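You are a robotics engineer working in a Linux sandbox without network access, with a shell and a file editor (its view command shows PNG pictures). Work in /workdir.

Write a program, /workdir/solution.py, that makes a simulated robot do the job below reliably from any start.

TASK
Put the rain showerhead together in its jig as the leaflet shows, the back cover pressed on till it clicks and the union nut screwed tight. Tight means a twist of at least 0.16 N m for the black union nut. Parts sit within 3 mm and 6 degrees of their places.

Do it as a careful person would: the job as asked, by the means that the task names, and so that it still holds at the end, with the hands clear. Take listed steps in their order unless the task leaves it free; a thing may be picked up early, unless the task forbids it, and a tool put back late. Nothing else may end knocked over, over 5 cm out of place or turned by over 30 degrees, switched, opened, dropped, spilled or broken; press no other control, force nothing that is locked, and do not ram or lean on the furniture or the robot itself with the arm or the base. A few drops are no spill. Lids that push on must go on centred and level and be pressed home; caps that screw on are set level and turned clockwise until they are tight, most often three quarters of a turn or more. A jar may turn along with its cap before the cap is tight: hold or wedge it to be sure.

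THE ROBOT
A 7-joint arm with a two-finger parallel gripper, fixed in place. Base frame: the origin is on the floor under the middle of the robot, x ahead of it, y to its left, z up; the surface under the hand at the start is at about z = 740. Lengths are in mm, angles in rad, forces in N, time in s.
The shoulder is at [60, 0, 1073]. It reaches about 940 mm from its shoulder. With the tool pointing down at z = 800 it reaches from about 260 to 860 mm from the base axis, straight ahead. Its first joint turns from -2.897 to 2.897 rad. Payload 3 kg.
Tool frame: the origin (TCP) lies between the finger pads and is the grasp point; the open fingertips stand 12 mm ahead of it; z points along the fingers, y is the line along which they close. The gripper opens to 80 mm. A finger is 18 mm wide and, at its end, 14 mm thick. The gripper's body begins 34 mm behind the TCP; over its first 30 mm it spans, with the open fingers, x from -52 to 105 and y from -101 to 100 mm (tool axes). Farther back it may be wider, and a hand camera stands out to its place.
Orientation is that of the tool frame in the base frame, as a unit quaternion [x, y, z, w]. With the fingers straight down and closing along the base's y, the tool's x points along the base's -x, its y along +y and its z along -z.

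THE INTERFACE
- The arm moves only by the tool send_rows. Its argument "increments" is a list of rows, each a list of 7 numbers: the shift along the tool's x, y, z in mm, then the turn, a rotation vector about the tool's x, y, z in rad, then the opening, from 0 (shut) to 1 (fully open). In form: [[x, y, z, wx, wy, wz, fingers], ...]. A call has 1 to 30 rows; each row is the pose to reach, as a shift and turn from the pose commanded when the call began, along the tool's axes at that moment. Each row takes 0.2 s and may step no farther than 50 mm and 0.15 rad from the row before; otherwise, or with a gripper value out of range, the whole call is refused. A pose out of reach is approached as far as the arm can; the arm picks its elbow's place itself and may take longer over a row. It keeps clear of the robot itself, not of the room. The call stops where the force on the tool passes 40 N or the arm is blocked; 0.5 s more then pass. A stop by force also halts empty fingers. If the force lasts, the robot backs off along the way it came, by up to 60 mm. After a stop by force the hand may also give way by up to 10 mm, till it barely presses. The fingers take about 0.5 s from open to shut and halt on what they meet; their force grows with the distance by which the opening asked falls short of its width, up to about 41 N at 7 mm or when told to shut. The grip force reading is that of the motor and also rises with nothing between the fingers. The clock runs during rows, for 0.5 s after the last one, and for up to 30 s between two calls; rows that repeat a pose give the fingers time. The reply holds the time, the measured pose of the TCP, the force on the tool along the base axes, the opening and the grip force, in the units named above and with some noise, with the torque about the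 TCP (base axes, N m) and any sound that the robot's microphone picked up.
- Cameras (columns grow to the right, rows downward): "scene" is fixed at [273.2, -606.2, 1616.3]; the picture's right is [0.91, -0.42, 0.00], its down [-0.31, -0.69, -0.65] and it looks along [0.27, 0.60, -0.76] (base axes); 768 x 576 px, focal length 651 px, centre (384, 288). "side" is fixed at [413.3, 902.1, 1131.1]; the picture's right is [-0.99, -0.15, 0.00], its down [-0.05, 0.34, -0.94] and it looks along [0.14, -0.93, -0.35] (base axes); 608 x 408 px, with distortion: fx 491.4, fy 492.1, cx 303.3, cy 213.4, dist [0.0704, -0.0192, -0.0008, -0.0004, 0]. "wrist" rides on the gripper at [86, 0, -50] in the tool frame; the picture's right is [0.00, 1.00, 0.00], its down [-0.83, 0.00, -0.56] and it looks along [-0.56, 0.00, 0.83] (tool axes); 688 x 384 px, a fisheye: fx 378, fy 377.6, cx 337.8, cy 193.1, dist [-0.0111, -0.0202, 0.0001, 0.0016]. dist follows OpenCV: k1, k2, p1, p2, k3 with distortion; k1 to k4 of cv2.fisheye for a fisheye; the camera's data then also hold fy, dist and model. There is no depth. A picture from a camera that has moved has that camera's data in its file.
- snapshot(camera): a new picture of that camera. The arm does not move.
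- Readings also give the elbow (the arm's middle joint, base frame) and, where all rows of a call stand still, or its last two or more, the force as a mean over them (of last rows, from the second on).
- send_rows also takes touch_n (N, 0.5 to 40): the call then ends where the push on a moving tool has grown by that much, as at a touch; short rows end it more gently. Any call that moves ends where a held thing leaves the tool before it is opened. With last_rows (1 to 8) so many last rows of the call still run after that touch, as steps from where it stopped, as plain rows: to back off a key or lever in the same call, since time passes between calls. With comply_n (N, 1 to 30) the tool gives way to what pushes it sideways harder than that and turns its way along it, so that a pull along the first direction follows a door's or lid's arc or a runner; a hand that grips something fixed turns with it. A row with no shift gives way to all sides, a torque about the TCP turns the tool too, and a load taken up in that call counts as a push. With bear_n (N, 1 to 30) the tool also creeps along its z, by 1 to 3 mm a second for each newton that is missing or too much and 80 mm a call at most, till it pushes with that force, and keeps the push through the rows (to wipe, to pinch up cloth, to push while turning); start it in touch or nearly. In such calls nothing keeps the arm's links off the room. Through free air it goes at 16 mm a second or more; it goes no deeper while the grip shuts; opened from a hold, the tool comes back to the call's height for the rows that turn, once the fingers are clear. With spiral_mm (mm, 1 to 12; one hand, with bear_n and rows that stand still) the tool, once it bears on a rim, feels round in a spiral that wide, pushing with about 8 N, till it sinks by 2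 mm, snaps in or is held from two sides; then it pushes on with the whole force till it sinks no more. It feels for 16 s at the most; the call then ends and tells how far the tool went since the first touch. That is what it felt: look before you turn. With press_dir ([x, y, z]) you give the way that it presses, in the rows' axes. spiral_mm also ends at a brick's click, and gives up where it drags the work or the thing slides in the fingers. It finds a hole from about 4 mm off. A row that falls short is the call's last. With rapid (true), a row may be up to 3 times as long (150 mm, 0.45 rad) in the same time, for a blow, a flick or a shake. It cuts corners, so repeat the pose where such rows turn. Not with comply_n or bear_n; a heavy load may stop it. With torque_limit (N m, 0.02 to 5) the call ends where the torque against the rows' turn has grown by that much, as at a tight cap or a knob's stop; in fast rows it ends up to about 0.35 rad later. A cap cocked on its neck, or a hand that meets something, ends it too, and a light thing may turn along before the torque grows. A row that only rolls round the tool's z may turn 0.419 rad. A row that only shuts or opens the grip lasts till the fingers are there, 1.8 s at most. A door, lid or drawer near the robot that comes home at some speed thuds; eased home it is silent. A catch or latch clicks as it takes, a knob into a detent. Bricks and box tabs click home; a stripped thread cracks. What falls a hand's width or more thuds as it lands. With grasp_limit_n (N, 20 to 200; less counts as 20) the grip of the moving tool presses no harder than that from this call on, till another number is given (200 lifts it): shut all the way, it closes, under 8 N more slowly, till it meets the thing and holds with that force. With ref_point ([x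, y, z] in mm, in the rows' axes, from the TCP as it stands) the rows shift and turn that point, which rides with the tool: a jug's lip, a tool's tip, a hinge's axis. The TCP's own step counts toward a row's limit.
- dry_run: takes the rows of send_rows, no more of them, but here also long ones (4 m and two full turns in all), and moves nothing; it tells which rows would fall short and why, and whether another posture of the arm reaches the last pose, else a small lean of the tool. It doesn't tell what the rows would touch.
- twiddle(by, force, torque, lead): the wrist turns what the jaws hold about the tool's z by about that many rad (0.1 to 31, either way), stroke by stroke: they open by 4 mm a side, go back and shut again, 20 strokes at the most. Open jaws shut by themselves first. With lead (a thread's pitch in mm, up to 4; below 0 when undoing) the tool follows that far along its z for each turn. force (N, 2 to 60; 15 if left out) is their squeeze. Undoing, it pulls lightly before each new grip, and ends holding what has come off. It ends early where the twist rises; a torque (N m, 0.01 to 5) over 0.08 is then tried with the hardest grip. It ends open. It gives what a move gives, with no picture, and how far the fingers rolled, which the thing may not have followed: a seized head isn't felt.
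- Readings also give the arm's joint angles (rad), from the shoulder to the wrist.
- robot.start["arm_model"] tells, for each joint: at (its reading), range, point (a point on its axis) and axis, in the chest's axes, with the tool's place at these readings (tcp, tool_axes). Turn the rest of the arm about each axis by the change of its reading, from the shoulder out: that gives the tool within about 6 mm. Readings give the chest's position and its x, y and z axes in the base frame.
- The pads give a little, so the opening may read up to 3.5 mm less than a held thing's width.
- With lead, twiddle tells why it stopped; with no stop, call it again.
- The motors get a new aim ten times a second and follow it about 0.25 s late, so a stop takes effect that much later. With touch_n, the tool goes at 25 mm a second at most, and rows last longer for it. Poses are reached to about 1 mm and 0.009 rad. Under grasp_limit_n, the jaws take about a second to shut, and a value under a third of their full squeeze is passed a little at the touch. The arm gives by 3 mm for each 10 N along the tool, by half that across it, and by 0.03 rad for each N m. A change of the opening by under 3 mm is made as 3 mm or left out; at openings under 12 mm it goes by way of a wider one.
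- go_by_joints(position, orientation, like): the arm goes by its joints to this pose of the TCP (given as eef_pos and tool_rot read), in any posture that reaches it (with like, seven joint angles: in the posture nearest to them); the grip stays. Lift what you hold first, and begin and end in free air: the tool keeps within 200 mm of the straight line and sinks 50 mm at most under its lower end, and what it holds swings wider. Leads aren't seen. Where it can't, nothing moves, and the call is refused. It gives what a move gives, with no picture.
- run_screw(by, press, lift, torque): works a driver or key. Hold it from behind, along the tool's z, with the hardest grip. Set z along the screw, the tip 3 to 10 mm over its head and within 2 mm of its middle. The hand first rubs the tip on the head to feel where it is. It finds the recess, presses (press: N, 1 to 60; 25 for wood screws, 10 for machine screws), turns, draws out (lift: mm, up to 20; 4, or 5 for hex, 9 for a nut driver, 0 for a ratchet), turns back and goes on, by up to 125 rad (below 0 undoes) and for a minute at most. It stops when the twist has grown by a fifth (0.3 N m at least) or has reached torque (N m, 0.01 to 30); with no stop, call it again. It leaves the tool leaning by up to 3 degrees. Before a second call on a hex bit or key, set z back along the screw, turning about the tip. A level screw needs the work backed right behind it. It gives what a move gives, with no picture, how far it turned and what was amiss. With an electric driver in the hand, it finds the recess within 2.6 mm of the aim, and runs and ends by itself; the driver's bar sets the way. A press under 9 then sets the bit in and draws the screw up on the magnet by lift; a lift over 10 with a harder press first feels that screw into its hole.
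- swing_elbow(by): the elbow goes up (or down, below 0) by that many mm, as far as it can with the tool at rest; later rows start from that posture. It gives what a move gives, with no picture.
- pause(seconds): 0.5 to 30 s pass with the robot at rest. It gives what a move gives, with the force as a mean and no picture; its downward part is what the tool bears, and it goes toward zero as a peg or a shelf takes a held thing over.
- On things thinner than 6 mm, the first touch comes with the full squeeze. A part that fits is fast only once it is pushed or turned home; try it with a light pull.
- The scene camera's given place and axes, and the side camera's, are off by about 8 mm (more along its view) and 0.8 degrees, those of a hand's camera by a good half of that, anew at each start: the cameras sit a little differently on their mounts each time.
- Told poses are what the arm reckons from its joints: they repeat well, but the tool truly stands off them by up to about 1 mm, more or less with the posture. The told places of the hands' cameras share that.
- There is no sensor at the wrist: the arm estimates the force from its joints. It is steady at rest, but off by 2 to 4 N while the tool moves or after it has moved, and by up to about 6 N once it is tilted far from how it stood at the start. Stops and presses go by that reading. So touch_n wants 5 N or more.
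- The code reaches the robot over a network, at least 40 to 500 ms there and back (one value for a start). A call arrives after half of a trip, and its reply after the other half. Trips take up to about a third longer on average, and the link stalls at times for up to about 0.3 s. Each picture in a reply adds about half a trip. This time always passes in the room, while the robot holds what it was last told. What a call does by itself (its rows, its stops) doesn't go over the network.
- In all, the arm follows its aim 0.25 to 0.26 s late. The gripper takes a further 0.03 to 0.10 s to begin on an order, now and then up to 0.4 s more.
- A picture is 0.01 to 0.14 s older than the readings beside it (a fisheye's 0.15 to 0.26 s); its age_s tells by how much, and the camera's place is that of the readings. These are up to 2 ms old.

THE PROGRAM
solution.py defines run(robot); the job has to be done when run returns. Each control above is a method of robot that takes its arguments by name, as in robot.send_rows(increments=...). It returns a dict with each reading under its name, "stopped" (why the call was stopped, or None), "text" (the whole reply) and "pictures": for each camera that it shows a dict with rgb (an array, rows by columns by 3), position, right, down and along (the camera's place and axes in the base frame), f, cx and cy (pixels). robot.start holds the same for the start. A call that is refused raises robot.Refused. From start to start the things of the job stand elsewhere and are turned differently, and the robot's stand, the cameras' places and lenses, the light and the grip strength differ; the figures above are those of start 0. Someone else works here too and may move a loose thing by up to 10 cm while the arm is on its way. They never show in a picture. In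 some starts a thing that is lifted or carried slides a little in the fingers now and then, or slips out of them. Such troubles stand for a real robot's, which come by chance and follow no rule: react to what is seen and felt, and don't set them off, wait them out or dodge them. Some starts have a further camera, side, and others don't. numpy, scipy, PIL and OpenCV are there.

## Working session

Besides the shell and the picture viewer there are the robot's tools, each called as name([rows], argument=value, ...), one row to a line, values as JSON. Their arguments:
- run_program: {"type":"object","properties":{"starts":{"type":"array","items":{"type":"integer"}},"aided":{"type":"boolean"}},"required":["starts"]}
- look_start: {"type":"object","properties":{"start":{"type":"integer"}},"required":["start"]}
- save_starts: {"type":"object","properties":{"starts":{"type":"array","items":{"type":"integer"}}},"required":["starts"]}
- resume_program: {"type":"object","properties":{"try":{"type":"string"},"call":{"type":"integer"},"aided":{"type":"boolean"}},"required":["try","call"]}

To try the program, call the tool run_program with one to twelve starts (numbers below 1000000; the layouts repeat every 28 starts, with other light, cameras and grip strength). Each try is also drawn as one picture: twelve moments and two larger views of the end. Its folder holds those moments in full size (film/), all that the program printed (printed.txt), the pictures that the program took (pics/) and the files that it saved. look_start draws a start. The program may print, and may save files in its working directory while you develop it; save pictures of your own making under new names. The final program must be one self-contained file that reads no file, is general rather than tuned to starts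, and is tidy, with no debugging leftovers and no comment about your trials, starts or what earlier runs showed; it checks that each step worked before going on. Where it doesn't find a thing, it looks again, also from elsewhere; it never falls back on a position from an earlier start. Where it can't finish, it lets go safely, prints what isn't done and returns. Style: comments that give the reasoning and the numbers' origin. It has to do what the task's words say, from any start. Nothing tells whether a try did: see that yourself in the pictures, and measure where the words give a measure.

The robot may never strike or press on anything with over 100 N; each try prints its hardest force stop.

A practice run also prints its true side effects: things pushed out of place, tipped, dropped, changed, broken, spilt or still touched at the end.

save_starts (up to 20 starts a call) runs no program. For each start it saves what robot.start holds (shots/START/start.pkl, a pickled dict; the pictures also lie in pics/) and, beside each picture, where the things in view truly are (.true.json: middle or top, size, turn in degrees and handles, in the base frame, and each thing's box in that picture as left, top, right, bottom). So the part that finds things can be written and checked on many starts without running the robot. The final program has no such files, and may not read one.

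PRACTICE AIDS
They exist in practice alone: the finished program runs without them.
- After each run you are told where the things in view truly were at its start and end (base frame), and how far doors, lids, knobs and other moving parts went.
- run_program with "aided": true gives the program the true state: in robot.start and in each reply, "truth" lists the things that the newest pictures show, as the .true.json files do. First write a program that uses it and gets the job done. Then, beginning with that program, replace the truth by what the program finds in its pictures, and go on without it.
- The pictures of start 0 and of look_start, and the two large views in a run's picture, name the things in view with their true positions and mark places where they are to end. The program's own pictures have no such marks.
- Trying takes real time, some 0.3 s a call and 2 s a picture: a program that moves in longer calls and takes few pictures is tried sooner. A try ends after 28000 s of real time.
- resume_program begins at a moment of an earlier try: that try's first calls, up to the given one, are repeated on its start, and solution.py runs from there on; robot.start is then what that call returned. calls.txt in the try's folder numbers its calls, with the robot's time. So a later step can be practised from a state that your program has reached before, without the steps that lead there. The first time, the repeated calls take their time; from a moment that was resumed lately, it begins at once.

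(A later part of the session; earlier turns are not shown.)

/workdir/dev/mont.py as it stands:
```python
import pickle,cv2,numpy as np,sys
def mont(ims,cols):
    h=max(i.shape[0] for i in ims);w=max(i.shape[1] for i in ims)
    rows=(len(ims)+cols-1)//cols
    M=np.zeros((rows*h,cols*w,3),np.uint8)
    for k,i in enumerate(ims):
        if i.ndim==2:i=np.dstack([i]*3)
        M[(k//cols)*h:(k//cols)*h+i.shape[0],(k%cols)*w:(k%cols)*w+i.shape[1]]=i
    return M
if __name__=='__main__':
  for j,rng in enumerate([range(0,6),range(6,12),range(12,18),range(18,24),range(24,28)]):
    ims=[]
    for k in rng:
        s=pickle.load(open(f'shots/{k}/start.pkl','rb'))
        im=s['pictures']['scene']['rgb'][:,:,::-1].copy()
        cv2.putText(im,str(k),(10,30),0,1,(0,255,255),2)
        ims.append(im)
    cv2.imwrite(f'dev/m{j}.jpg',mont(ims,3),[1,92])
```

```bash
cd /workdir/dev; cat src/g_job.py; cat build.sh wrap.py
```

```text
# ---------------------------------------------------------------- what stands where

@dataclass(eq=False)
class Part:
    name: str
    proper: Kind
    seat: tuple                     # x, y, z and yaw of its place in the plate's frame
    aim: float                      # it may first meet something this far over where it is let go
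    slack: float                    # if it stops less than this far over that height, it has gone in
    kind: Kind = None               # the proper kind, or a tipped one after a fall
    where: np.ndarray = None        # None while it is lost
    trail: tuple = ()               # poses near which it was lost
    seated: np.ndarray = None       # its measured pose in the plate's frame, once it is in

    def __post_init__(self):
        self.kind = self.proper

    def lose(self, *trail):
        self.where = self.seated = None
        self.trail = [upright(*t[:2, 3], TABLE, yaw_of(t)) for t in trail]


SURVEYS = ((1070, 0), (1000, 14), (1000, -14))      # height, and degrees to the side


class Bench:
    """Knows what stands on the table, moves the hand clear of it, and looks for what is missing."""

    def __init__(self, robot):
        self.robot, self.arm = robot, Arm(robot)
        self.plate = self.leaflet = None
        self.held = self.grasp = None       # the part in the hand, and the tool's pose in its frame
        self.upset = False                  # whether the last step broke off
        self.places = []                    # where parts lay at first: there is table for certain
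        # The leaflet's order: grey, blue, blue, grey side by side, the spreader across them, the cover,
        # and then the small parts into and onto its neck.
        self.strips = [Part(f"{'grey' if kind is GREY else 'blue'} strip {n + 1}", kind, (0, y, 4, 0), 6, 2.2)
                       for n, (kind, y) in enumerate(zip((GREY, BLUE, BLUE, GREY), POCKETS))]
        self.spreader = Part("spreader", SPREADER, (0, 0, 19, np.pi / 2), 10, 2.5)
        self.cover = Part("back cover", COVER, (0, 0, 11.5, 0), 5, 2.2)
        self.limiter = Part("flow limiter", LIMITER, (0, 0, 36, 0), 5, 1.3)
        self.washer = Part("strainer washer", WASHER, (0, 0, 48, 0), 4, 1.3)
        self.ball = Part("ball joint", BALL, (0, 0, 58, 0), 7, 2)
        self.nut = Part("union nut", NUT, (0, 0, 61, 0), 17, 2.5)
        self.parts = [*self.strips, self.spreader, self.cover, self.limiter, self.washer, self.ball, self.nut]

    def things(self, *without, jig=True):
        """(solids, pose) of all that is known to stand on the table."""
        found = [(p.kind.shape.solids, p.where if p.seated is None else self.plate @ p.seated)
                 for p in self.parts if p.where is not None and p is not self.held and p not in without]
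        if self.leaflet is not None:
            found.append(([LEAFLET_STAND], self.leaflet))
        return found + [(JIG, self.plate)] * (jig and self.plate is not None)

    def load(self):
        """Points on the hand and on what it holds, in the tool frame."""
        points = [BODY, finger_points(self.arm.opening)]
        if self.held:
            shape = self.held.kind.shape
            points.append(apply(inv(self.grasp), np.vstack([*shape.solids, shape.points[::4]])))
        return np.vstack(points)

    def travel(self, target):
        """Goes to a pose with the hand and its load 15 mm clear of everything.

        A load rises only where it must, so that it has not far to fall."""
        start, room, points = self.arm.tool, Room(self.things()), self.load()
        path, heights = [start, *between(start, target, 15)], []
        z = start[2, 3] if self.held else max(start[2, 3], target[2, 3])
        for p in path:
            swept = apply(raised(p, -p[2, 3]), points)
            while z < 1050 and min(room.clearance(swept + (0, 0, z)), swept[:, 2].min() + z - TABLE) < 15:
                z += 5
            heights.append(z)
        # The arm lags, so each height is reached two steps early.
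        heights = np.r_[heights[2:], z, z] if self.held else np.full(len(path), z)
        corners = [0, *(1 + np.flatnonzero(np.diff(heights, 2))), len(path) - 1]
        self.arm.move(*(raised(path[i], heights[i] - path[i][2, 3]) for i in corners), target, step=25 if self.held else 40)

    def look_from(self, tool):
        self.travel(tool)
        return self.arm.look()

    def look_at(self, point, distance, lean, yaw=None):
        """Looks at a point from whichever side suits the arm; with a `yaw`, along that line if it can."""
        room, ahead = Room(self.things()), bearing(point)

        def cost(tool):
            aside = 0 if yaw is None else abs(wrap(yaw_of(tool @ DOWNWARD) - yaw, np.pi))
            return strain(tool) + 3 * crowding(room.clearance(apply(tool, BODY)) - 10) + aside
        self.arm.opening = 80
        return self.look_from(min((looking_at(point, distance, ahead + rad(turn), rad(lean + more))
                                   for more in (0, 15) for turn in range(-90, 181, 30)), key=cost))

    # ------------------------------------------------------------ the first look round

    def jig_views(self):
        """Pictures in which to look for the jig: from the fixed cameras, then from the hand where it stands."""
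        for camera in ("scene", "side"):
            if camera in self.robot.start["pictures"]:
                yield View(self.robot.snapshot(camera=camera)["pictures"][camera])
        here = self.arm.tool[:3, 3]
        for turn in (0, -60, 60):
            self.arm.move(hand((*here[:2], 1080), bearing(here) + rad(turn)))
            yield self.arm.look()

    def find_plate(self):
        """Finds the face plate, and from six sides how the wrist camera truly sits."""
        self.arm.grip(80)
        for view in self.jig_views():
            for score, jig in jig_spots(view, (250, 0), 700)[:1]:
                if score > 0.3 and self.measure_plate(jig[:3, 3] + (0, 0, 14)):
                    return
        raise Setback("the jig was not found")

    def measure_plate(self, centre):
        views, sightings = [], []
        # Turns show the camera's offset from the tool's axis, leans its height.
        for turn, lean, distance in ((0, -25, 290), (-80, 0, 230), (0, 0, 230), (80, 0, 230), (165, 0, 230), (165, -30, 230)):
            self.arm.move(looking_at(centre, distance, bearing(centre) + rad(turn), rad(lean)))
            view = self.arm.look()
            sighting = plate_in(view, centre)
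            if sighting is not None:
                views.append(view)
                sightings.append(sighting)
                centre = sightings[0][:3, 3]
        if len(views) < 4:
            return False
        mount, plate, miss = calibrate(views, sightings)
        if miss > 2.5:
            return False
        self.arm.mount, self.plate = mount, upright(*plate[:3, 3], yaw_of(plate))
        return True

    def survey(self, height, shift):
        """Six overlapping pictures of the table on both sides of the jig."""
        views = []
        self.arm.opening = 80
        for radius, turn, lean in ((640, 0, -5), (640, 32, -5), (420, 45, -15), (420, 0, -15), (420, -45, -15), (640, -32, -5)):
            b = bearing(self.plate[:2, 3]) + rad(turn + shift)
            views.append(self.look_from(hand((radius * np.cos(b), radius * np.sin(b), height), b, rad(lean))))
        self.arm.unwind()
        return views

    def find_leaflet(self, views):
        behind = 1.3 * self.plate[:2, 3]
        found = [(score, view, where) for view in views for score, where in leaflet_spots(view, behind, bearing(behind))[:1]]
        found.sort(key=lambda f: -f[0])
        fits = [fit(view, LEAFLET, where, (4, 20, 1, 0, 0.5, 1.5), *[v for v in views if v is not view])
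                for score, view, where in found[:3] if score > 0.5]
        if fits:
            self.leaflet = max(fits, key=lambda f: f[1])[0]

    def table_spots(self, kind, views):
        """(score, view, pose) of the places on the free table that look like a kind of part, the best first."""
        views = [view.past(self.things()) for view in views]
        return sorted(((score, view, where) for view in views for score, where in
                       part_spots(view, kind, apply(view.told, (0, 0, view.eye[2] - TABLE)), 400)[:4]), key=lambda f: -f[0])

    def find(self, part, views):
        """Looks for a part that stands on the table as it should."""
        kind, best = part.kind, 0.35
        for score, view, guess in self.table_spots(kind, views)[:14]:
            if score < best:
                break
            spread = (3, 3, 0.5, 0, 0, 2 * (kind.ways <= 4))
            where, support = fit(view, kind.shape, guess, spread)
            # From afar a grey strip's holes are too small to see, so it is told by not being the spreader.
            if kind is GREY and fit(view, SPREADER.shape, guess, spread)[1] > 0.7:
                continue
            score *= (1 + support) / 2 if kind is GREY else support
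            if score > best and (kind is not SPREADER or support > 0.7):
                where = where if support > 0.6 else guess
                best, part.where = score, upright(*where[:2, 3], TABLE, yaw_of(where))

    def find_all(self):
        """Surveys until every loose part is found. The plainest go first, and are then not taken for others."""
        order = (COVER, BLUE, SPREADER, GREY, NUT, LIMITER, WASHER, BALL)
        for height, shift in SURVEYS:
            missing = sorted((p for p in self.parts if p.where is None), key=lambda p: order.index(p.proper))
            if missing or self.leaflet is None:
                views = self.survey(height, shift)
                if self.leaflet is None:
                    self.find_leaflet(views)
                for part in missing:
                    self.find(part, views)
        self.places = [p.where[:2, 3] for p in self.parts if p.where is not None]

    # ------------------------------------------------------------ a part that has fallen or been moved

    def track_down(self, part):
        """Finds a lost part, however it lies: first round where it was lost, then all over the table."""
        if part.trail and self.look_round(part, part.trail[-1]):
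            return
        for height, shift in SURVEYS:
            if any(self.look_round(part, clue) for clue in self.clues(part, self.survey(height, shift))):
                return
        raise Stuck(f"the {part.name} was not found")

    def look_round(self, part, where):
        view = self.look_at(where[:3, 3], 320, STRAIGHT_DOWN)
        return any(self.examine(part, clue) for clue in self.clues(part, [view]))

    def clues(self, part, views):
        """The three likeliest places of a lost part. Large ones fall near their trail; small ones may be on the cover."""
        kind = part.proper
        found = [(score, where) for score, _, where in self.table_spots(kind, views)]
        for view in views:
            if kind not in TIPPED:
                clear = view.past(self.things())
                fits = [fit(clear, kind.shape, raised(where, 15), (6, 6, 4, 0, 0, 5)) for where in part.trail]
                found += [(support, raised(where, TABLE - where[2, 3])) for where, support in fits]
            elif self.cover.seated is not None:
                found += cover_spots(view, kind, self.plate)
        taken = [p.where for p in self.parts if p.where is not None and (p.seated is None or p.proper is kind)]
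        clues = []
        for score, where in sorted(found, key=lambda f: -f[0]):
            if score > 0.25 and not any(coincide(where, other, kind) for other in clues + taken):
                clues.append(where)
        return clues[:3]

    def examine(self, part, clue):
        """Looks at a place from above and from the side, and fits the part to it in every way that it may lie."""
        proper, (x, y, z), yaw = part.proper, clue[:3, 3], yaw_of(clue)
        views = [self.look_at((x, y, z + 10), 200, lean, yaw + np.pi / 2).past(self.things()) for lean in (STRAIGHT_DOWN, 5)]
        if proper in TIPPED:
            side, head = TIPPED[proper]
            tries = [(kind, upright(x, y, z), (5, 5, 2, 0, 0, 0)) for kind in (proper, head)]
            tries += [(side, upright(x, y, z, rad(turn)), (6, 6, 2, 0, 0, 8)) for turn in range(0, 360, 24)]
        else:
            tries = [(proper, upright(x, y, TABLE, yaw), (4, 4, 1, 1, 0.3, 3))]
            tries += [(proper, upright(x, y, TABLE + up, yaw) @ pose(turn=(rad(roll), 0, 0)), (4, 4, 4, 7, 5, 3))
                      for up in (6, 15, 24, 33) for roll in ((0,) if proper is COVER else (0, -20, 20))]
        fits = [(*fit(views[0], kind.shape, guess, spread, views[1]), kind) for kind, guess, spread in tries]
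        where, support, kind = max(fits, key=lambda f: f[1] + 0.04 * (f is fits[0]))
        if support < 0.55:
            return False
        if kind.ways > 4 and proper in (LIMITER, WASHER):       # the washer is alike on both faces
            kind = TIPPED[proper][1] if proper is LIMITER and not shows_dots(views[0], where) else proper
        rests = abs(where[2, 3] - z) < 3 and tilt_of(where) < rad(1.5)
        part.kind, part.where = kind, upright(*where[:2, 3], z, yaw_of(where)) if rests else where
        return True

    def follow_up(self, part, view, doubt):
        """Measures a loose part anew in a close picture, to within about `doubt` mm; says whether it is there."""
        kind = part.kind
        spread = (doubt, doubt, 0.4, 0, 0, 0.7 * doubt * (kind.ways <= 4))
        where, support = fit(view.past(self.things(part)), kind.shape, part.where, spread)
        # A long part that was shifted along itself still bears out half of its edges; chrome shows few from afar.
        if support > (0.6 if kind.ways == 2 else 0.3 if doubt > 2 else 0.45):
            part.where = where
            return True
        part.lose(part.where)
        return False

    def measure_head(self, view):
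        """The plate lies loose in its jig, so it is measured anew by whatever shows on it."""
        if self.cover.seated is not None:
            shape, offset, others = COVER.shape, self.cover.seated, self.things(*self.parts[:8], jig=False)
        else:
            marks = [m for s in self.strips for m in (
                pocket_dots(s.seat[1]) if s.seated is None else [moved(s.seated, m) for m in s.kind.shape.marks])]
            shape, offset, others = Shape(marks=marks), np.eye(4), self.things(*self.strips, jig=False)
        if self.held:
            others = others + [(self.held.kind.shape.solids, view.tool @ inv(self.grasp))]
        where, support = fit(view.past(others), shape, self.plate @ offset, (0.8, 0.8, 0.1, 0.03, 0.03, 0.4))
        if support > 0.5:
            plate = where @ inv(offset)
            self.plate = upright(*plate[:2, 3], self.plate[2, 3], yaw_of(plate))


# ---------------------------------------------------------------- the job

LEAD = 2.0 / (2 * np.pi)    # mm per rad of the nut's thread
< truncated lines 277-461 >
... tool
            if arm.sink_to(tool, part.aim, part.slack):
                break
        else:
            raise Setback(f"the {part.name} does not go in")
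        if part in self.strips:
            # The fingers open by way of 17 mm. So that they strike nothing, the tips first rise
            # over the pocket's wall, or over the plate's rim beside a grey strip.
            rise = self.plate[2, 3] + (RIM if part.kind is GREY else WALL) + 1.2 - apply(arm.tool, block((12.5, 9, 16)))[:, 2].min()
            if rise > 0.4:
                arm.settle(raised(arm.tool, rise), 1)
        self.let_go(3.5 if part in self.strips else 8)

    def inspect(self, part, near):
        """Looks whether the part sits in its place, turned about as `near`; if in doubt, from a second side too."""
        kind, inside = part.proper, part in (self.limiter, self.washer)
        seat = min(alike(kind, self.plate @ upright(*part.seat)), key=lambda w: abs(wrap(yaw_of(w) - yaw_of(near))))
        offset, point = inv(self.plate) @ seat, apply(self.plate, (0, 0, part.seat[2] + 10))
        twist = swing_and_twist(self.arm.tool)[1]
        for turn in (twist, twist + np.copysign(1.6, 0.8 - twist)):
            view = self.look_from(looking_at(point, 150 if inside else 190, bearing(point) + turn, rad(-30) * inside))
            self.measure_head(view.past([(kind.shape.solids, self.plate @ offset)]))
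            where, support = fit(view, kind.shape, self.plate @ offset, (1, 1, 0.5, 1, 1, kind.ways <= 4))
            found = inv(self.plate) @ where
            # The neck's wall blurs the outline of what lies in it, and the nut is black on black.
            if support > (0.3 if part is self.nut else 0.45) and np.linalg.norm((found - offset)[:3, 3]) < (4 if inside else 2.5):
                part.kind, part.where = kind, where
                part.seated = found if part is self.ball else upright(*found[:2, 3], part.seat[2], yaw_of(found))
                return True
        return False

    def install(self, part):
        if part.where is None and part.trail:
            # What slipped right over its place may have fallen into it.
            last, seat = part.trail[-1], self.plate @ upright(*part.seat)
            if np.hypot(*(last - seat)[:2, 3]) < 12 and self.inspect(part, last):
                return
        self.take(part)
        # A part on its head takes two quarter turns, and each may take a move to a better place first.
        for _ in range(6):
            if part.kind is not part.proper:
                self.set_down(part)
                self.take(part)
        if part.kind is not part.proper:
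            raise Setback(f"the {part.name} does not stand up")
        self.put(part)
        if not self.inspect(part, part.where):
            part.lose(part.where)
            raise Setback(f"the {part.name} does not sit in its place")

    @property
    def clicked(self):
        """The cover clicks as it takes, and pops if it springs off again."""
        return self.arm.heard.rfind("snap") > self.arm.heard.rfind("pop")

    def press_cover(self):
        """Presses on the neck with shut fingers until the cover clicks.

        The push has to be central and straight: else one side goes down first, and the cover springs off again."""
        arm = self.arm
        if self.cover.seated is None or self.clicked:
            return
        top = apply(self.plate @ self.cover.seated, (0, 0, 54 if self.ball.seated is None else 92))
        tool = hand(top + (0, 0, 12), bearing(top))
        arm.opening = 0
        self.travel(raised(tool, 12))
        arm.settle(raised(tool, 5), 0.6)
        arm.lower(9)
        arm.press(lambda: self.clicked)
        arm.move(raised(arm.tool, 30))
        if not self.clicked:
            raise Setback("the back cover did not click")

    def nut_height(self):
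        """Feels, with a finger on either side of the stem, how far the nut stands over its tight height."""
        arm = self.arm
        top = apply(self.plate, (0, 0, NUT_TOP + 12.6))
        tool = hand(top, swing_and_twist(arm.tool)[1] + bearing(top))
        arm.move(raised(tool, 14))
        arm.grip(27)
        arm.lower(17)
        height = arm.tool[2, 3] - top[2]
        arm.move(raised(tool, 14))
        return height

    def turn_nut(self, height, angles):
        """Takes a fresh grip on the nut, `height` mm over its tight place, and turns it clockwise through the angles.

        Returns how far it turned, and whether the twist stopped it."""
        arm = self.arm
        tool = hand(apply(self.plate, (0, 0, NUT_TOP + max(height, 0) - 7)), bearing(self.plate[:2, 3]) + TWIST[1])
        arm.grip(54)
        arm.move(raised(tool, arm.tool[2, 3] - tool[2, 3]))
        arm.settle(tool)
        arm.grip(0)
        if abs(arm.width - NUT.width) > 4:
            raise Setback("the union nut is not in the hand")
        # The limit is twice the 0.16 N m that is asked for, since the reading is off by up to 0.15 N m.
        free = arm.follow([tool @ pose((0, 0, LEAD * a), (0, 0, a)) for a in angles], torque_limit=0.35)
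        turned, stopped = TWIST[1] - swing_and_twist(arm.tool)[1], not free and "torque" in str(arm.reading["stopped"])
        arm.grip(54)
        return turned, stopped

    def tighten_nut(self):
        """Turns the nut in strokes as long as the last joint allows, till it resists twice running and is down.

        Noise in the reading can end a stroke too, so a stop counts only if a short, slow stroke meets it again."""
        axis = apply(self.plate, (0, 0, NUT_TOP + 40))
        self.arm.opening = 54
        self.travel(hand(axis, bearing(axis) + TWIST[1]))
        height = self.nut.seat[2] + 28 - NUT_TOP
        for _ in range(10):
            turned, stopped = self.turn_nut(height, np.arange(0.1, TWIST[1] - TWIST[0], 0.1))
            height -= LEAD * turned
            if stopped and self.turn_nut(height, np.arange(0.025, 0.5, 0.025))[1]:
                height = self.nut_height()
                if height < 2:
                    self.tight = True
                    return
        raise Setback("the union nut does not get tight")

    # ------------------------------------------------------------ the whole

    def recover(self):
        """After a setback: notes where a part fell or puts it down, and takes the hand clear."""
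        arm, part = self.arm, self.held
        if part and not self.holding:
            # It is missed up to a second after it fell, so the last 150 mm of its way count.
            self.held = None
            part.lose(*(tool @ inv(self.grasp) for tool in between(part.where @ self.grasp, arm.tool, 10)[-15:]))
        if not self.held:
            arm.grip(max(arm.opening, arm.width + 6))
        arm.follow(between(arm.tool, raised(arm.tool, 20 if self.held else 50)))
        if self.held:
            self.set_down(part)

    def attempt(self, step, *parts):
        """Runs a step, and again after each setback, up to six times."""
        for _ in range(6):
            try:
                if self.upset:
                    self.recover()
                self.upset = False
                return step(*parts)
            except Setback as setback:
                self.upset = True
                print(f"Setback: {setback}.")
        raise Stuck("the same step failed six times")

    def assemble(self):
        # The leaflet leaves the order of the strips free. The far ones go first, while nothing else is in their way.
        strips = sorted(self.strips, key=lambda s: 0 if s.where is None else -np.hypot(*s.where[:2, 3]))
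        for part in strips + self.parts[4:]:
            if part.seated is None:
                self.attempt(self.install, part)
            self.attempt(self.press_cover)
        self.attempt(self.tighten_nut)
        self.attempt(self.press_cover)

    def withdraw(self):
        """Leaves nothing in the hand and the hand well over the work, as far as the arm still follows."""
        with contextlib.suppress(Setback):
            if self.upset or self.held:
                self.recover()
        with contextlib.suppress(Setback):
            self.arm.move(raised(self.arm.tool, max(0, 960 - self.arm.tool[2, 3])))

    def undone(self):
        return [f"{part.name} in place" for part in self.parts if part.seated is None] \
            + ["back cover clicked"] * (not self.clicked) + ["union nut tight"] * (not self.tight)


def run(robot):
    job = Job(robot)
    try:
        job.attempt(job.find_plate)
        job.attempt(job.find_all)
        job.assemble()
    except Stuck as reason:
        print(f"Stopping: {reason}.")
    job.withdraw()
    print(f"Not done: {', '.join(job.undone())}." if job.undone() else "The showerhead is together and its nut is tight.")
#!/bin/bash
# build.sh [extra files]: dev build with call log;  build.sh final: plain build
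cd /workdir
if [ "$1" = final ]; then cat dev/src/*.py > solution.py; else cat dev/src/*.py "$@" dev/wrap.py > solution.py; fi
python -m pyflakes solution.py 2>/dev/null; python -c "import ast;ast.parse(open('solution.py').read())"; wc -l solution.py


# ======== development only: records every call so that a try can be replayed offline
import pickle as _pk, time as _t, traceback as _tb, sys as _sys
_DEV = None
def _note(*a):
    print(*a, file=_DEV, flush=True)
def _d6(t):
    s = six(t); return '[' + ' '.join(f'{v:.1f}' for v in np.r_[s[:3], np.degrees(s[3:])]) + ']'
class _Log:
    def __init__(s, robot):
        s.r = robot; s.start = robot.start; s.Refused = robot.Refused; s.n = 0; s.truth = []
        s.f = None if getattr(robot, 'replay', False) is True else open('log.pkl', 'wb')
        s.put('start', {}, robot.start)
    def put(s, name, kw, r):
        if r.get('truth') and name != 'send_rows': s.truth = r['truth']
        if s.f is None: return
        r2 = dict(r)
        if r.get('pictures'):
            r2['pictures'] = {c: {k: v for k, v in p.items() if k != 'rgb'} for c, p in r['pictures'].items()}
        _pk.dump((name, kw, r2), s.f); s.f.flush()
    def __getattr__(s, name):
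        def call(**kw):
            r = getattr(s.r, name)(**kw); s.n += 1; s.put(name, kw, r)
            if name == 'send_rows':
                f = _sys._getframe(2); who = []
                while f and len(who) < 4:
                    if f.f_code.co_name not in ('follow', 'w', '<listcomp>'): who.append(f.f_code.co_name)
                    f = f.f_back
                opt = {k: v for k, v in kw.items() if k != 'increments'}
                _note(f"   {s.n} t={r['time']:.0f} {'<'.join(who[:3])} n={len(kw['increments'])} {opt or ''} p={r['eef_pos']} F={r['ft_force']} Mz={r['moment'][2]} w={r['grip_width']}/{r['grip_force']}",
                      r.get('heard', ''), ('STOP ' + r['stopped'][:90]) if r['stopped'] else '', 'OUT OF REACH' * ('out of reach' in r['text']))
            return r
        return call
_fit = fit
_FITS = []; _SUP = []
def fit(view, shape, guess, spread, *more):
    w, s = _fit(view, shape, guess, spread, *more)
    who = _sys._getframe(1).f_code.co_name
    if who == '<genexpr>' and _sys._getframe(2).f_code.co_name == 'check_grip': who = 'check_grip'
    _SUP.append(round(float(s), 2)); _FITS.append((LOG.n, who, view, shape, guess, w, s))
    if getattr(LOG.r, 'replay', False) is not True: del _FITS[:]
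    if who not in ('<genexpr>', '<listcomp>', 'find', 'plate_in', 'examine', 'clues', 'find_leaflet'):
        t = ''
        if LOG.truth and who != 'measure_head':
            c = apply(w, (0, 0, max(q[:, 2].max() for q in shape.solids) / 2)) if shape.solids else w[:3, 3]
            b = min(LOG.truth, key=lambda u: np.linalg.norm(u['centre'] - c))
            t = f"est {c.round(1).tolist()} true {b['name'].split()[0]} {b['centre']} {b['yaw']} {b['tilt']} {b['foot_top_z']}"
        _note(f'  {LOG.n} FIT {who} s={s:.2f} d={_d6(inv(guess) @ w)} {t}')
    return w, s
def _wrap(name):
    f = getattr(Job, name)
    def w(self, *a, **k):
        _note(f'{LOG.n} {name}', *[p.name for p in a if isinstance(p, Part)])
        if LOG.f is not None:
            st = dict(plate=self.plate, leaflet=self.leaflet, grasp=self.grasp, held=self.held and self.held.name,
                      arm={k: v for k, v in vars(self.arm).items() if k in ('mount', 'bias', 'opening', 'heard')},
                      parts={p.name: {k: v for k, v in vars(p).items() if k in ('where', 'seated', 'seat', 'trail')} for p in self.parts}, places=self.places,
                      kinds={p.name: 0 if p.kind is p.proper else 1 + TIPPED[p.proper].index(p.kind) for p in self.parts})
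            with open('states.pkl', 'ab') as sf: _pk.dump((LOG.n, name, st), sf)
        if name == 'examine': del _SUP[:]
        try: r = f(self, *a, **k)
        except Setback as e:
            _note(f'{LOG.n} SETBACK in {name}: {e}'); raise
        if name == 'plan': _note('   plan: part', _d6(r[0]), 'grasp', _d6(r[1] @ DOWNWARD), 'twist %.2f reach %.0f' % (swing_and_twist(r[0] @ r[1])[1], spare_reach(r[0] @ r[1])))
        if name == 'examine':
            p = a[0]; b = [u for u in LOG.truth if p.name.split()[0] in u['name']]
            _note('   ->', r, r and (_d6(p.where), 'proper' if p.kind is p.proper else ('side', 'head')[TIPPED[p.proper].index(p.kind)]), [(u['centre'], u['yaw'], u['tilt']) for u in b], 'best', sorted(_SUP)[::-1][:4])
        if name == 'clues': _note('   ->', [_d6(c) for c in r])
        if name == 'nut_height': _note('   ->', round(r, 1))
        if name == 'inspect' and a[0].seated is not None: _note('   seated', _d6(a[0].seated))
        if name == 'find_plate': _note('   mount', _d6(self.arm.mount), 'plate', _d6(self.plate))
        return r
    setattr(Job, name, w)
for _n in ('find_plate', 'find_all', 'plan', 'take', 'put', 'inspect', 'tighten_nut', 'recover', 'slide_clear', 'set_down', 'track_down', 'examine', 'clues', 'nut_height'):
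    if hasattr(Job, _n): _wrap(_n)
def restore(robot, run, call):
    job = Job(robot); best = first = None
    with open(f'/workdir/runs/{run}/states.pkl', 'rb') as sf:
        try:
            while 1:
                n, name, st = _pk.load(sf)
                if n <= call: best = st
                if name == 'take' and first is None: first = st
        except EOFError: pass
    job.plate, job.leaflet, job.grasp = best['plate'], best['leaflet'], best['grasp']
    vars(job.arm).update(best['arm'])
    for p in job.parts:
        vars(p).update(best['parts'][p.name])
        if p.name == best['held']: job.held = p
        if best.get('kinds', {}).get(p.name): p.kind = TIPPED[p.proper][best['kinds'][p.name] - 1]
    job.places = best.get('places') or [u['where'][:2, 3] for u in first['parts'].values() if u['where'] is not None]
    return job
_run = run
def run(robot):
    global LOG, _DEV
    _DEV = open('dev.txt', 'w')
    LOG = _Log(robot)
    try: _run(LOG)
    except Exception:
        _note(_tb.format_exc()); print(_tb.format_exc().splitlines()[-1])
```

```bash
cd /workdir/dev; sed -n 272,470p src/g_job.py
```

```text
# ---------------------------------------------------------------- the job

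LEAD = 2.0 / (2 * np.pi)    # mm per rad of the nut's thread
NUT_TOP = 81.0              # over the plate's foot, once it is tight


class Job(Bench):
    """Puts the parts in one after the other, and mends what goes wrong."""

    tight = False           # whether the nut is

    # ------------------------------------------------------------ choosing a grip

    def room_for(self, part):
        """A function that tells how much room a tool pose leaves the hand and its fingers, opened for the part."""
        everything, others = Room(self.things()), Room(self.things(part))
        fingers = finger_points(part.kind.opening)

        def room(tool):
            body = apply(tool, BODY)
            return min(everything.clearance(body), body[:, 2].min() - TABLE, others.clearance(apply(tool, fingers)))
        return room

    def plan(self, part):
        """The cheapest grip that suits both where the part lies and where it goes.

        Returns the part's pose, turned as the grip needs it, and the tool's pose in that frame."""
        kind, room = part.kind, self.room_for(part)
        options = grips(kind)
        if kind is not part.proper:
            options.insert(0, (-3, tipping_grip(kind)))
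        best = np.inf, None, None
        for cost, grasp in options:
            if cost >= best[0]:
                break
            if kind is part.proper:
                cost += self.best_goal(part, grasp)[0]
            for where in alike(kind, part.where):
                tool = where @ grasp
                if cost + strain(tool) < best[0]:
                    best = min(best, (cost + strain(tool) + crowding(room(tool)), where, grasp), key=lambda b: b[0])
        return best[1:]

    def best_goal(self, part, grasp):
        """Of the turns in which the part may sit, the one that suits the arm with this grip: (cost, turn)."""
        room, seat = Room(self.things(part)), self.let_go_at(part)
        options = sorted(((strain(goal @ grasp), goal) for goal in alike(part.kind, seat)), key=lambda o: o[0])[:4]
        cost, goal = min(((cost + crowding(room.clearance(apply(goal @ grasp, BODY))), goal) for cost, goal in options),
                         key=lambda o: o[0])
        return cost, inv(seat) @ goal

    def let_go_at(self, part):
        """The limiter and the washer are let go in the neck's mouth, since the fingers do not fit into it."""
        if part in (self.limiter, self.washer):
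            return self.plate @ upright(0, 0, NECK_TOP + 0.7 - part.kind.tips)
        return self.plate @ upright(*part.seat)

    # ------------------------------------------------------------ taking a part

    def slide_clear(self, part, grasp):
        """Slides a long part under the shut fingertips to where this grip has room and is within reach."""
        arm, room, others = self.arm, self.room_for(part), Room(self.things(part))
        outline, tool = apply(part.where, part.kind.shape.points), part.where @ grasp
        ways = [pose(apply(part.where @ upright(0, 0, 0, a), (d, 0, 0)) - part.where[:3, 3])
                for d in (12, 24, 40) for a in rad(np.arange(0, 360, 30))]
        way = max(ways, key=lambda w: min(room(w @ tool), spare_reach(w @ tool) - 8, others.clearance(apply(w, outline)) + 3, 10))
        top = (*part.where[:2, 3], outline[:, 2].max() + 12)
        tools = [hand(top, yaw_of(part.where) + k * np.pi / 2, rad(lean)) for lean in (0, 15, -15, 30, -30) for k in range(4)]
        tool = min(tools, key=lambda t: strain(t) + strain(way @ t) + tilt_of(t @ DOWNWARD)
                   + crowding(min(others.clearance(apply(p, BODY)) for p in (t, way @ t))))
        arm.opening = 0
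        self.travel(raised(tool, 12))
        arm.lower(18)
        tool = raised(arm.tool, -1.5)       # about 4 N
        arm.follow([tool, *between(tool, way @ tool, 3)])
        arm.move(raised(arm.tool, 40))
        part.where = way @ part.where

    def close_in(self, part, grasp):
        """One look from well above the part and one from close by; says whether it lies as the grip was planned."""
        self.arm.opening = part.kind.opening
        # The first look is from back along the fingers, so that a leaning hand sees the whole part too.
        for back, up, doubt in ((95, 0, 3), (0, 35, 2)):
            before = part.where
            if not self.follow_up(part, self.look_from(raised(before @ grasp @ pose((0, 0, -back)), up)), doubt):
                return False
            change = six(inv(before) @ part.where)
            if np.linalg.norm(change[:3]) > 8 or abs(change[5]) > rad(8):
                return False
        return True

    def approach(self, part):
        """Brings the open hand over a part, wherever it is by now; returns the tool pose that grips it."""
        for attempt in range(7):
            if part.where is None:
                self.track_down(part)
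            part.where, grasp = self.plan(part)
            slides = part.kind.ways == 2 and part.where[2, 3] < TABLE + 3 and attempt < 5
            if spare_reach(part.where @ grasp) < 6:
                if not slides:
                    raise Stuck(f"the {part.name} is out of reach")
                self.slide_clear(part, grasp)
            elif self.close_in(part, grasp):
                if not slides or self.room_for(part)(part.where @ grasp) > 2:
                    return part.where @ grasp
                self.slide_clear(part, grasp)
        raise Setback(f"the {part.name} does not stay in place")

    def take(self, part):
        arm, tool = self.arm, self.approach(part)
        arm.settle(raised(tool, 14), 0.6)
        if arm.lower(arm.tool[2, 3] - tool[2, 3]):
            if arm.tool[2, 3] > tool[2, 3] + 2.5:
                part.lose(part.where)
                raise Setback(f"the hand met something on the way down to the {part.name}")
            arm.move(raised(arm.tool, 0.8))
        arm.grip(part.kind.pinch)
        self.held, self.grasp = part, squared(inv(part.where) @ arm.tool, part.kind)
        if not self.holding:
            raise Setback(f"the {part.name} is not in the hand")

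    @property
    def holding(self):
        # The fingers reach the pinch even if they are empty; then the motor reads no force.
        return abs(self.arm.width - self.held.kind.width) < 6 and self.arm.reading["grip_force"] > 0.5

    def check_grip(self, view):
        """Measures how the part sits in the hand; it may have slid."""
        part, kind = self.held, self.held.kind
        shape = kind.shape
        # Rubber narrows in the grip: a strip by 3.5 percent, the washer as far as the fingers go.
        if kind in (GREY, BLUE, WASHER):
            shape = shape.narrowed((self.arm.width + 0.25) / kind.width if kind is WASHER else 0.965)
        spread = np.array((0.5, 0.3, 0.3, 0.3, 0.7, 0) if kind.ways > 4 else (1.5, 1.5 if kind is COVER else 0.5, 0.5, 2, 1, 1))
        guess = view.tool @ inv(self.grasp)
        # It may sit as it was taken, have slid down, or have slid any way; the bolder guesses have to fit better.
        guesses = ((0, guess, spread), (0.06, raised(guess, -3), spread + (0, 0, 2.5, 0, 0, 0)),
                   (0.15, guess, spread + (3, 0, 3, 3 * (kind.ways == 2), 5, 0)))
        _, where, support = max(((doubt, *fit(view, shape, *g)) for doubt, *g in guesses), key=lambda f: f[2] - f[0])
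        if support < 0.45 or not self.holding:
            raise Setback(f"the {part.name} does not show where it should in the hand")
        self.grasp = inv(where) @ view.tool

    def set_down(self, part):
        """Puts the part on a free place of the table; one that is in the tipping grip is turned top up on the way.

        The part's x points across the line from the base, where the wrist leans freely both ways."""
        arm, room, points = self.arm, Room(self.things()), self.load()
        lean = tilt_of(self.grasp @ DOWNWARD)
        options = []
        for place in self.places:
            flat = upright(*place, TABLE, bearing(place) + np.pi / 2)
            for angle in (92, 87, 82, 77, 72) if part.kind is not part.proper and lean > rad(42) else (0,):
                tool = flat @ pose(turn=(0, -rad(angle), 0)) @ self.grasp
                tool = raised(tool, TABLE - apply(tool, points)[:, 2].min())
                near = np.vstack([apply(tool, points), apply(flat @ tipping_grip(part.kind), BODY)])
                options.append((strain(tool) + crowding(room.clearance(near) - 15) - angle / 30
                                + 3 * crowding(apply(tool, BODY)[:, 2].min() - TABLE + 7), tool))
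        tool = min(options, key=lambda o: o[0])[1]
        self.travel(raised(tool, 16))
        arm.lower(19)
        self.let_go(10)
        part.lose(tool @ inv(self.grasp))

    def let_go(self, wider):
        arm, part = self.arm, self.held
        arm.grip(part.kind.width + wider)
        part.where, self.held = arm.tool @ inv(self.grasp), None
        arm.move(raised(arm.tool, 8), raised(arm.tool, 60))

    # ------------------------------------------------------------ putting it in

    def put(self, part):
        arm = self.arm
        turn = self.best_goal(part, self.grasp)[1]
        for attempt in range(3):
            tool = raised(self.let_go_at(part) @ turn @ self.grasp, 54 if part is self.nut else 28)
            if attempt:
                arm.move(raised(arm.tool, tool[2, 3] - arm.tool[2, 3]))
            else:
                self.travel(tool)
            view = arm.look()
            self.check_grip(view)
            if part is not self.cover:      # the cover hides the plate
                self.measure_head(view)
            tool = self.let_go_at(part) @ turn @ self.grasp
            if part is self.nut:            # its eye has to pass over the stem, which may lean
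                tool = pose((*(apply(self.plate @ self.ball.seated, (0, 0, 44)) - self.plate[:3, 3])[:2], 0)) @ tool
            if arm.sink_to(tool, part.aim, part.slack):
                break
        else:
            raise Setback(f"the {part.name} does not go in")
        if part in self.strips:
            # The fingers open by way of 17 mm. So that they strike nothing, the tips first rise
            # over the pocket's wall, or over the plate's rim beside a grey strip.
            rise = self.plate[2, 3] + (RIM if part.kind is GREY else WALL) + 1.2 - apply(arm.tool, block((12.5, 9, 16)))[:, 2].min()
            if rise > 0.4:
```

```bash
cd /workdir/dev; cat lib.py mkx.sh x4.py rep.py tr.sh; ls ../runs | tail -30
```

```text
import sys,pickle,json,glob,os
for f in sorted(glob.glob('/workdir/dev/src/*.py')): exec(compile(open(f).read(),f,'exec'))
sys.path.insert(0,'/workdir/dev')
from mont import mont
np.set_printoptions(precision=2,suppress=True,linewidth=170)
def load(run, n): return pickle.load(open(f'/workdir/runs/{run}/{n}.pkl', 'rb'))
def vw(run,n,mount=np.eye(4)):
    d=load(run,n); v=View(d['pic'],mount,d['last']['grip_width']); v.truth=d['reply'].get('truth',[]); v.name=n; return v
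def overlay(v,items,zoom=3,crop=True,gamma=.7,pad=15,size=None):
    im=(255*(v.rgb[:,:,::-1]/255.)**gamma).astype('uint8')
    E=[Edges(v,s,w) for s,w in items]
    uv=np.vstack([e.uv for e in E]) if E else np.zeros((0,2))
    x0=y0=0
    if crop and len(uv):
        x0,y0=np.maximum(uv.min(0)-pad,0).astype(int); x1,y1=(uv.max(0)+pad).astype(int); im=im[y0:y1,x0:x1]
    if size: zoom=min(size[0]/im.shape[1],size[1]/im.shape[0])
    im=cv2.resize(im,None,fx=zoom,fy=zoom,interpolation=cv2.INTER_CUBIC)
    for e in E:
        if len(e.uv)==0: continue
        m,s=e.offsets(1)
        for p,ok in zip(e.uv,(abs(m)<1.2)&(s>CLEAR_EDGE/3)):
            cv2.circle(im,tuple((((p-(x0,y0)+.5)*zoom-.5)*16).astype(int).tolist()),16,(0,255,255) if ok else (255,0,255),-1,cv2.LINE_AA,4)
    cv2.putText(im,getattr(v,'name',''),(3,12),0,.45,(255,255,0),1)
    return im
def deg6(t):
    s=six(t); return np.r_[s[:3],np.degrees(s[3:])]
def readlog(run):
    L=[];f=open(f'/workdir/runs/{run}/log.pkl','rb')
    try:
        while 1: L.append(pickle.load(f))
    except EOFError: pass
    files={c:sorted(glob.glob(f'/workdir/runs/{run}/pics/*_{c}.png'),key=lambda p:int(os.path.basename(p).split('_')[0])) for c in('scene','side','wrist')}
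    for i,(name,kw,r) in enumerate(L):
        for c,p in (r.get('pictures') or {}).items(): p['file']=files[c].pop(0) if files[c] else None
    return L
def pic(p):
    q=dict(p); q['rgb']=cv2.imread(p['file'])[:,:,::-1].copy(); return q
def views(run,mount=np.eye(4),L=None):
    out=[];L=L or readlog(run)
    for i,(name,kw,r) in enumerate(L):
        if 'grip_width' in r: w=r['grip_width']
        if name=='snapshot' and 'wrist' in r['pictures']:
            v=View(pic(r['pictures']['wrist']),mount,w); v.truth=r.get('truth',[]); v.name=f'{run} {i}'; v.call=i; out.append(v)
    return out
class Fake: start={'grip_width':80}
class Run:
    def __init__(s,run):
        s.run=run; s.L=readlog(run); s.S=[]
        with open(f'/workdir/runs/{run}/states.pkl','rb') as f:
            try:
                while 1: s.S.append(pickle.load(f))
            except EOFError: pass
    def job(s,call):
        st=[x for x in s.S if x[0]<=call][-1][2]; job=Job(Fake)
        job.plate,job.leaflet,job.grasp=st['plate'],st['leaflet'],st['grasp']; vars(job.arm).update(st['arm'])
        for p in job.parts:
            vars(p).update(st['parts'][p.name])
            if p.name==st['held']: job.held=p
            if st.get('kinds',{}).get(p.name): p.kind=TIPPED[p.proper][st['kinds'][p.name]-1]
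        return job
    def view(s,call):
        w=[r['grip_width'] for n,k,r in s.L[:call] if 'grip_width' in r][-1]; r=s.L[call][2]
        v=View(pic(r['pictures']['wrist']),s.S[-1][2]['arm']['mount'],w); v.truth=r.get('truth',[]); v.name=f'{s.run[4:]} {call}'; v.call=call; return v
    def snaps(s): return [i for i,(n,k,r) in enumerate(s.L) if n=='snapshot' and 'wrist' in r['pictures']]
def tpose(t,kind):
    return upright(*t['centre'][:2],t['foot_top_z'][0],rad(t['yaw']+90*(kind is SPREADER)))
def tune(make,x0,groups,steps,rounds=2):
    """coordinate descent on shape parameters; groups: (views, pose, spread)"""
    def cost(x,poses):
        sh=make(x); tot=0;new=[]
        for (V,g,sp),w in zip(groups,poses):
            w=refine(V,sh,w,g,np.r_[sp[:3],rad(sp[3:])]+1e-4)[0]; new.append(w)
            for v in V:
                e=Edges(v,sh,w)
                if len(e.uv)<8: continue
                m,s=e.offsets(1.5); tot-=(ramp(s,.02,.12)/(1+(m/.7)**2)).mean()
        return tot/sum(len(g[0]) for g in groups),new
    x=np.array(x0,float); c,poses=cost(x,[g[1] for g in groups]); print(c)
    for r in range(rounds):
        for i,st in enumerate(steps):
            for sg in (1,-1):
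                while st:
                    y=x.copy(); y[i]+=sg*st/(1+r); c2,p2=cost(y,poses)
                    if c2<c-2e-4: x,c,poses=y,c2,p2
                    else: break
        print(round(c,4),x,flush=True)
    return x,poses
def sub(p,a,b,new):
    p='/workdir/dev/src/'+p; s=open(p).read(); i=s.index(a); j=s.index(b,i) if b else len(s); open(p,'w').write(s[:i]+new+s[j:])
def rep(p,a,b):
    p='/workdir/dev/src/'+p; s=open(p).read(); assert a in s,a; open(p,'w').write(s.replace(a,b))
#!/bin/bash
# mkx.sh file "python config"
cd /workdir/dev; (cat $1; echo; echo "$2") > /tmp/x.py; ./build.sh /tmp/x.py

def run(robot):
    job = restore(robot, RUN, CALL); arm = job.arm
    def nut():
        r = robot.snapshot(camera="scene")
        t = [t for t in r['truth'] if 'nut' in t['name']]
        return t and (t[0]['yaw'], t[0]['centre'][2])
    print(nut())
    axis = apply(job.plate, (0, 0, NUT_TOP - 7))
    for lim in (.35, .45, .5, .5, .6, .7, .85):
        tool = hand(axis, bearing(axis) + 0.5)
        arm.grip(54); arm.move(raised(tool, arm.tool[2, 3] - tool[2, 3])); arm.settle(tool); arm.grip(0)
        free = arm.follow([tool @ pose((0, 0, LEAD * a), (0, 0, a)) for a in np.arange(.025, .5, .025)], torque_limit=lim)
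        print(lim, free, round(.5 - swing_and_twist(arm.tool)[1], 3), arm.reading['moment'], arm.reading['grip_force'], arm.reading.get('heard'), nut())
    arm.grip(54)
import sys,glob,re,pickle,numpy as np
for d in sorted(sum((glob.glob(f'/workdir/runs/{a}*') for a in sys.argv[1:]),[])):
    L=[];f=open(d+'/log.pkl','rb')
    try:
        while 1: L.append(pickle.load(f))
    except EOFError: pass
    T=open(d+'/dev.txt').read().splitlines()
    R=[r for n,k,r in L if 'ft_force' in r]
    F=[(round(float(np.linalg.norm(r['ft_force']))),i) for i,(n,k,r) in enumerate(L) if 'ft_force' in r and not any(l.startswith(f'   {i} t=') and 'press<' in l for l in T)]
    P=[round(r['ft_force'][2]) for n,k,r in L if 'snap' in str(r.get('heard',''))]
    low={}; top={}
    for l in T:
        m=re.search(r'(\d+) FIT check_grip s=([\d.]+)',l)
        if m: top[m[1]]=max(top.get(m[1],0),float(m[2]))
    for l in T:
        m=re.search(r'(\d+) FIT (\w+) s=([\d.]+)',l)
        if m and m[2]=='check_grip' and float(m[3])<top[m[1]]: continue
        if m and float(m[3])>0 and float(m[3])<low.get(m[2],(2,))[0]: low[m[2]]=(float(m[3]),int(m[1]),(re.search(r'true (\w+)',l) or [0,''])[1])
    ev=[l.strip()[:70] for l in T if re.match(r'\d+ (SETBACK|slide_clear|set_down|track_down|examine|recover)',l) or 'OUT OF REACH' in l or 'Error' in l]
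    sp=[int(l.split()[0]) for l in T if 'spiral_mm' in l]
    nh=[T[j] for i,l in enumerate(T) if 'nut_height' in l and l[0]!=' ' for j in range(i,min(i+8,len(T))) if T[j].startswith('   ->')]
    tq=[i for i,(n,k,r) in enumerate(L) if 'torque_limit' in k and r['stopped']]
    mz=[(i,int(re.search(r'row (\d+)',L[i][2]['stopped'])[1])) for i in tq]
    print(d.split('/')[-1],'F',max(F),'click',P,'spirals',sp,'nut',[x.split()[-1] for x in nh],mz,'j3 %.2f'%max(abs(r['joint angles'][2]) for r in R),'heard',[(i,r['heard']) for i,(n,k,r) in enumerate(L) if r.get('heard') and r['heard']!='snap'],'gbj',sum(n=='go_by_joints' for n,k,r in L))
    print('    low',' '.join(f'{k[:6]}:{v[0]}@{v[1]}{v[2]}' for k,v in low.items()))
    if ev: print('    ','; '.join(ev))
#!/bin/bash
# tr.sh run from to : trace between two call numbers, shortened
awk -v a=$2 -v b=$3 '{n=$1+0; if ($1 ~ /^[0-9]+$/) c=n; if (c>=a && c<=b) print}' /workdir/runs/$1/dev.txt | sed "s/STOP stopped in row \([0-9]*\): the force on the tool changed.*/TOUCH\1/; s/{'touch_n': 7.0}//; s/\.0\([],]\)/\1/g; s/, /,/g; s/  */ /g; s/<run//g; s/<attempt//; s/<install//; s/ Mz=[-0-9.]*//" | cut -c1-${4:-150}
028_start11
028_start3
028_start5
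028_start6
029_start0
029_start12
029_start13
029_start14
029_start15
029_start16
029_start17
029_start18
030_start12
030_start13
030_start14
030_start15
030_start16
030_start17
030_start18
030_start19
031_start14
032_start20
032_start21
032_start22
032_start23
032_start24
032_start25
032_start26
032_start27
033_start15
```

```bash
cd /workdir/dev; grep -n "press<" ../runs/032_start21/dev.txt | sed 's/press<press_cover<attempt//' | cut -c1-130 | head -60; for r in 032_start22 032_start23 032_start25 030_start13; do echo $r; grep "press<" ../runs/$r/dev.txt | sed 's/press<press_cover<attempt//' | cut -c1-130 | tail -5; done
```

```text
208:   154 t=306  n=3  p=[643.9, -94.2, 827.3] F=[-0.1, 2.2, 5.2] Mz=0.0 w=0.0/34.2   
209:   155 t=307  n=3  p=[643.5, -94.1, 827.2] F=[1.4, 2.6, 6.5] Mz=-0.01 w=0.0/34.3   
210:   156 t=308  n=3  p=[644.0, -94.2, 827.2] F=[-1.1, 4.4, 10.4] Mz=-0.04 w=0.0/34.3   
211:   157 t=310  n=3  p=[643.7, -94.0, 827.2] F=[0.9, 2.5, 12.2] Mz=-0.02 w=0.0/34.3   
212:   158 t=311  n=3  p=[643.6, -93.9, 827.2] F=[0.7, 2.3, 14.0] Mz=-0.03 w=0.0/34.2   
213:   159 t=312  n=3  p=[643.7, -93.9, 827.1] F=[-0.4, 2.6, 18.1] Mz=-0.05 w=0.0/33.6   
214:   160 t=314  n=3  p=[643.6, -93.8, 827.1] F=[0.0, 1.2, 19.5] Mz=-0.03 w=0.0/34.1   
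215:   161 t=315  n=3  p=[643.4, -93.5, 826.9] F=[0.1, 2.4, 23.0] Mz=0.01 w=0.0/34.0   
216:   162 t=316  n=3  p=[643.4, -93.5, 826.7] F=[-0.5, 1.6, 25.3] Mz=0.02 w=0.0/34.2 snap  
217:   163 t=318  n=5  p=[643.8, -94.3, 827.2] F=[1.7, 3.4, 3.9] Mz=-0.09 w=0.0/33.3 pop  
225:   170 t=327  n=3  p=[644.2, -94.5, 827.4] F=[1.0, 3.2, 4.5] Mz=-0.02 w=0.0/33.7   
226:   171 t=328  n=3  p=[644.2, -94.3, 827.3] F=[0.7, 1.9, 6.5] Mz=-0.03 w=0.0/33.9   
227:   172 t=330  n=3  p=[644.4, -94.0, 827.3] F=[0.3, 2.0, 8.3] Mz=-0.04 w=0.0/33.8   
228:   173 t=331  n=3  p=[644.7, -94.0, 827.3] F=[-1.9, 3.7, 11.9] Mz=-0.05 w=0.0/33.6   
229:   174 t=332  n=3  p=[644.8, -94.1, 827.2] F=[-2.9, 3.5, 13.9] Mz=-0.05 w=0.0/33.8   
230:   175 t=334  n=3  p=[644.4, -94.0, 827.2] F=[-0.5, 3.2, 18.4] Mz=-0.01 w=0.0/34.0   
231:   176 t=335  n=3  p=[643.9, -93.8, 827.2] F=[0.1, 2.1, 20.3] Mz=-0.01 w=0.0/33.9   
232:   177 t=336  n=3  p=[644.0, -93.8, 826.9] F=[-1.7, 3.5, 24.0] Mz=-0.01 w=0.0/33.9   
233:   178 t=337  n=3  p=[643.9, -93.8, 826.7] F=[1.7, 2.3, 24.0] Mz=0.02 w=0.0/34.0 snap  
234:   179 t=339  n=5  p=[644.0, -93.8, 827.5] F=[-0.2, 0.8, 2.5] Mz=0.0 w=0.0/33.6 pop  
242:   186 t=349  n=3  p=[643.1, -94.4, 827.3] F=[1.1, 0.9, 4.7] Mz=-0.07 w=0.0/34.0   
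243:   187 t=350  n=3  p=[642.8, -94.3, 827.2] F=[2.3, 1.7, 6.3] Mz=-0.08 w=0.0/34.1   
244:   188 t=351  n=3  p=[642.7, -94.4, 827.1] F=[1.6, 1.9, 10.3] Mz=-0.07 w=0.0/34.2   
245:   189 t=352  n=3  p=[642.9, -94.3, 827.1] F=[1.3, 2.1, 12.3] Mz=-0.08 w=0.0/34.8   
246:   190 t=354  n=3  p=[642.8, -94.5, 827.1] F=[1.8, 2.7, 13.9] Mz=-0.08 w=0.0/33.9   
247:   191 t=355  n=3  p=[642.6, -94.5, 827.0] F=[1.7, 1.9, 17.5] Mz=-0.07 w=0.0/33.9   
248:   192 t=356  n=3  p=[642.7, -94.4, 827.0] F=[1.4, 2.0, 19.5] Mz=-0.08 w=0.0/34.3   
249:   193 t=358  n=3  p=[642.5, -94.4, 826.7] F=[1.6, 1.5, 23.4] Mz=-0.08 w=0.0/34.1   
250:   194 t=359  n=3  p=[642.8, -94.7, 826.2] F=[2.2, 2.8, 23.5] Mz=-0.14 w=0.0/34.7 snap  
251:   195 t=360  n=5  p=[643.7, -93.9, 827.1] F=[0.8, 2.4, 1.0] Mz=-0.11 w=0.0/33.5   
032_start22
   147 t=320  n=3  p=[521.9, 459.0, 827.6] F=[-1.1, -0.9, 18.3] Mz=0.09 w=0.0/29.6   
   148 t=321  n=3  p=[522.0, 458.9, 827.6] F=[-1.2, 0.0, 21.4] Mz=0.06 w=0.0/29.8   
   149 t=323  n=3  p=[521.9, 458.9, 827.6] F=[0.0, -0.4, 22.9] Mz=0.09 w=0.0/29.8   
   150 t=324  n=3  p=[521.5, 458.6, 826.6] F=[0.2, 1.2, 24.5] Mz=0.07 w=0.0/29.6 snap  
   151 t=326  n=5  p=[521.6, 458.8, 827.6] F=[0.4, 0.7, 0.3] Mz=0.09 w=0.0/30.1   
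032_start23
   138 t=285  n=3  p=[520.9, 459.8, 827.0] F=[-0.7, 0.1, 12.5] Mz=0.0 w=0.0/25.2   
   139 t=287  n=3  p=[520.7, 459.6, 826.9] F=[-0.9, 0.8, 16.2] Mz=0.0 w=0.0/25.0   
   140 t=288  n=3  p=[520.6, 459.5, 826.8] F=[-1.3, 0.6, 17.8] Mz=0.01 w=0.0/25.4   
   141 t=289  n=3  p=[521.2, 459.3, 826.0] F=[-0.8, -0.2, 20.7] Mz=0.03 w=0.0/25.0 snap  
   142 t=291  n=5  p=[521.8, 459.5, 826.8] F=[-1.6, 0.2, -1.7] Mz=0.07 w=0.0/25.0   
032_start25
   159 t=300  n=3  p=[388.8, -522.1, 828.2] F=[-2.2, 1.3, 11.8] Mz=0.23 w=0.0/29.2   
   160 t=301  n=3  p=[388.9, -522.3, 828.1] F=[-2.2, 1.9, 13.9] Mz=0.24 w=0.0/29.5   
   161 t=302  n=3  p=[389.0, -522.2, 828.1] F=[-2.6, 1.1, 17.8] Mz=0.25 w=0.0/29.5   
   162 t=304  n=3  p=[389.0, -522.0, 827.3] F=[-0.9, 1.8, 18.2] Mz=0.28 w=0.0/29.5 snap  
   163 t=305  n=5  p=[388.3, -523.4, 828.3] F=[-1.7, 1.8, -0.7] Mz=0.27 w=0.0/29.6   
030_start13
   140 t=279  n=3  p=[643.1, -44.7, 827.1] F=[-1.9, -0.3, 19.2] Mz=-0.05 w=0.0/28.8   
   141 t=280  n=3  p=[643.0, -44.6, 827.1] F=[-0.5, -1.1, 20.6] Mz=-0.03 w=0.0/28.3   
   142 t=282  n=3  p=[643.0, -44.6, 827.0] F=[-1.5, -0.8, 25.0] Mz=-0.02 w=0.0/28.8   
   143 t=283  n=3  p=[642.7, -44.9, 826.1] F=[-0.7, 0.1, 25.7] Mz=0.06 w=0.0/28.6 snap  
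   144 t=285  n=5  p=[643.0, -44.9, 827.0] F=[0.2, -1.3, 1.0] Mz=0.06 w=0.0/29.0   
```

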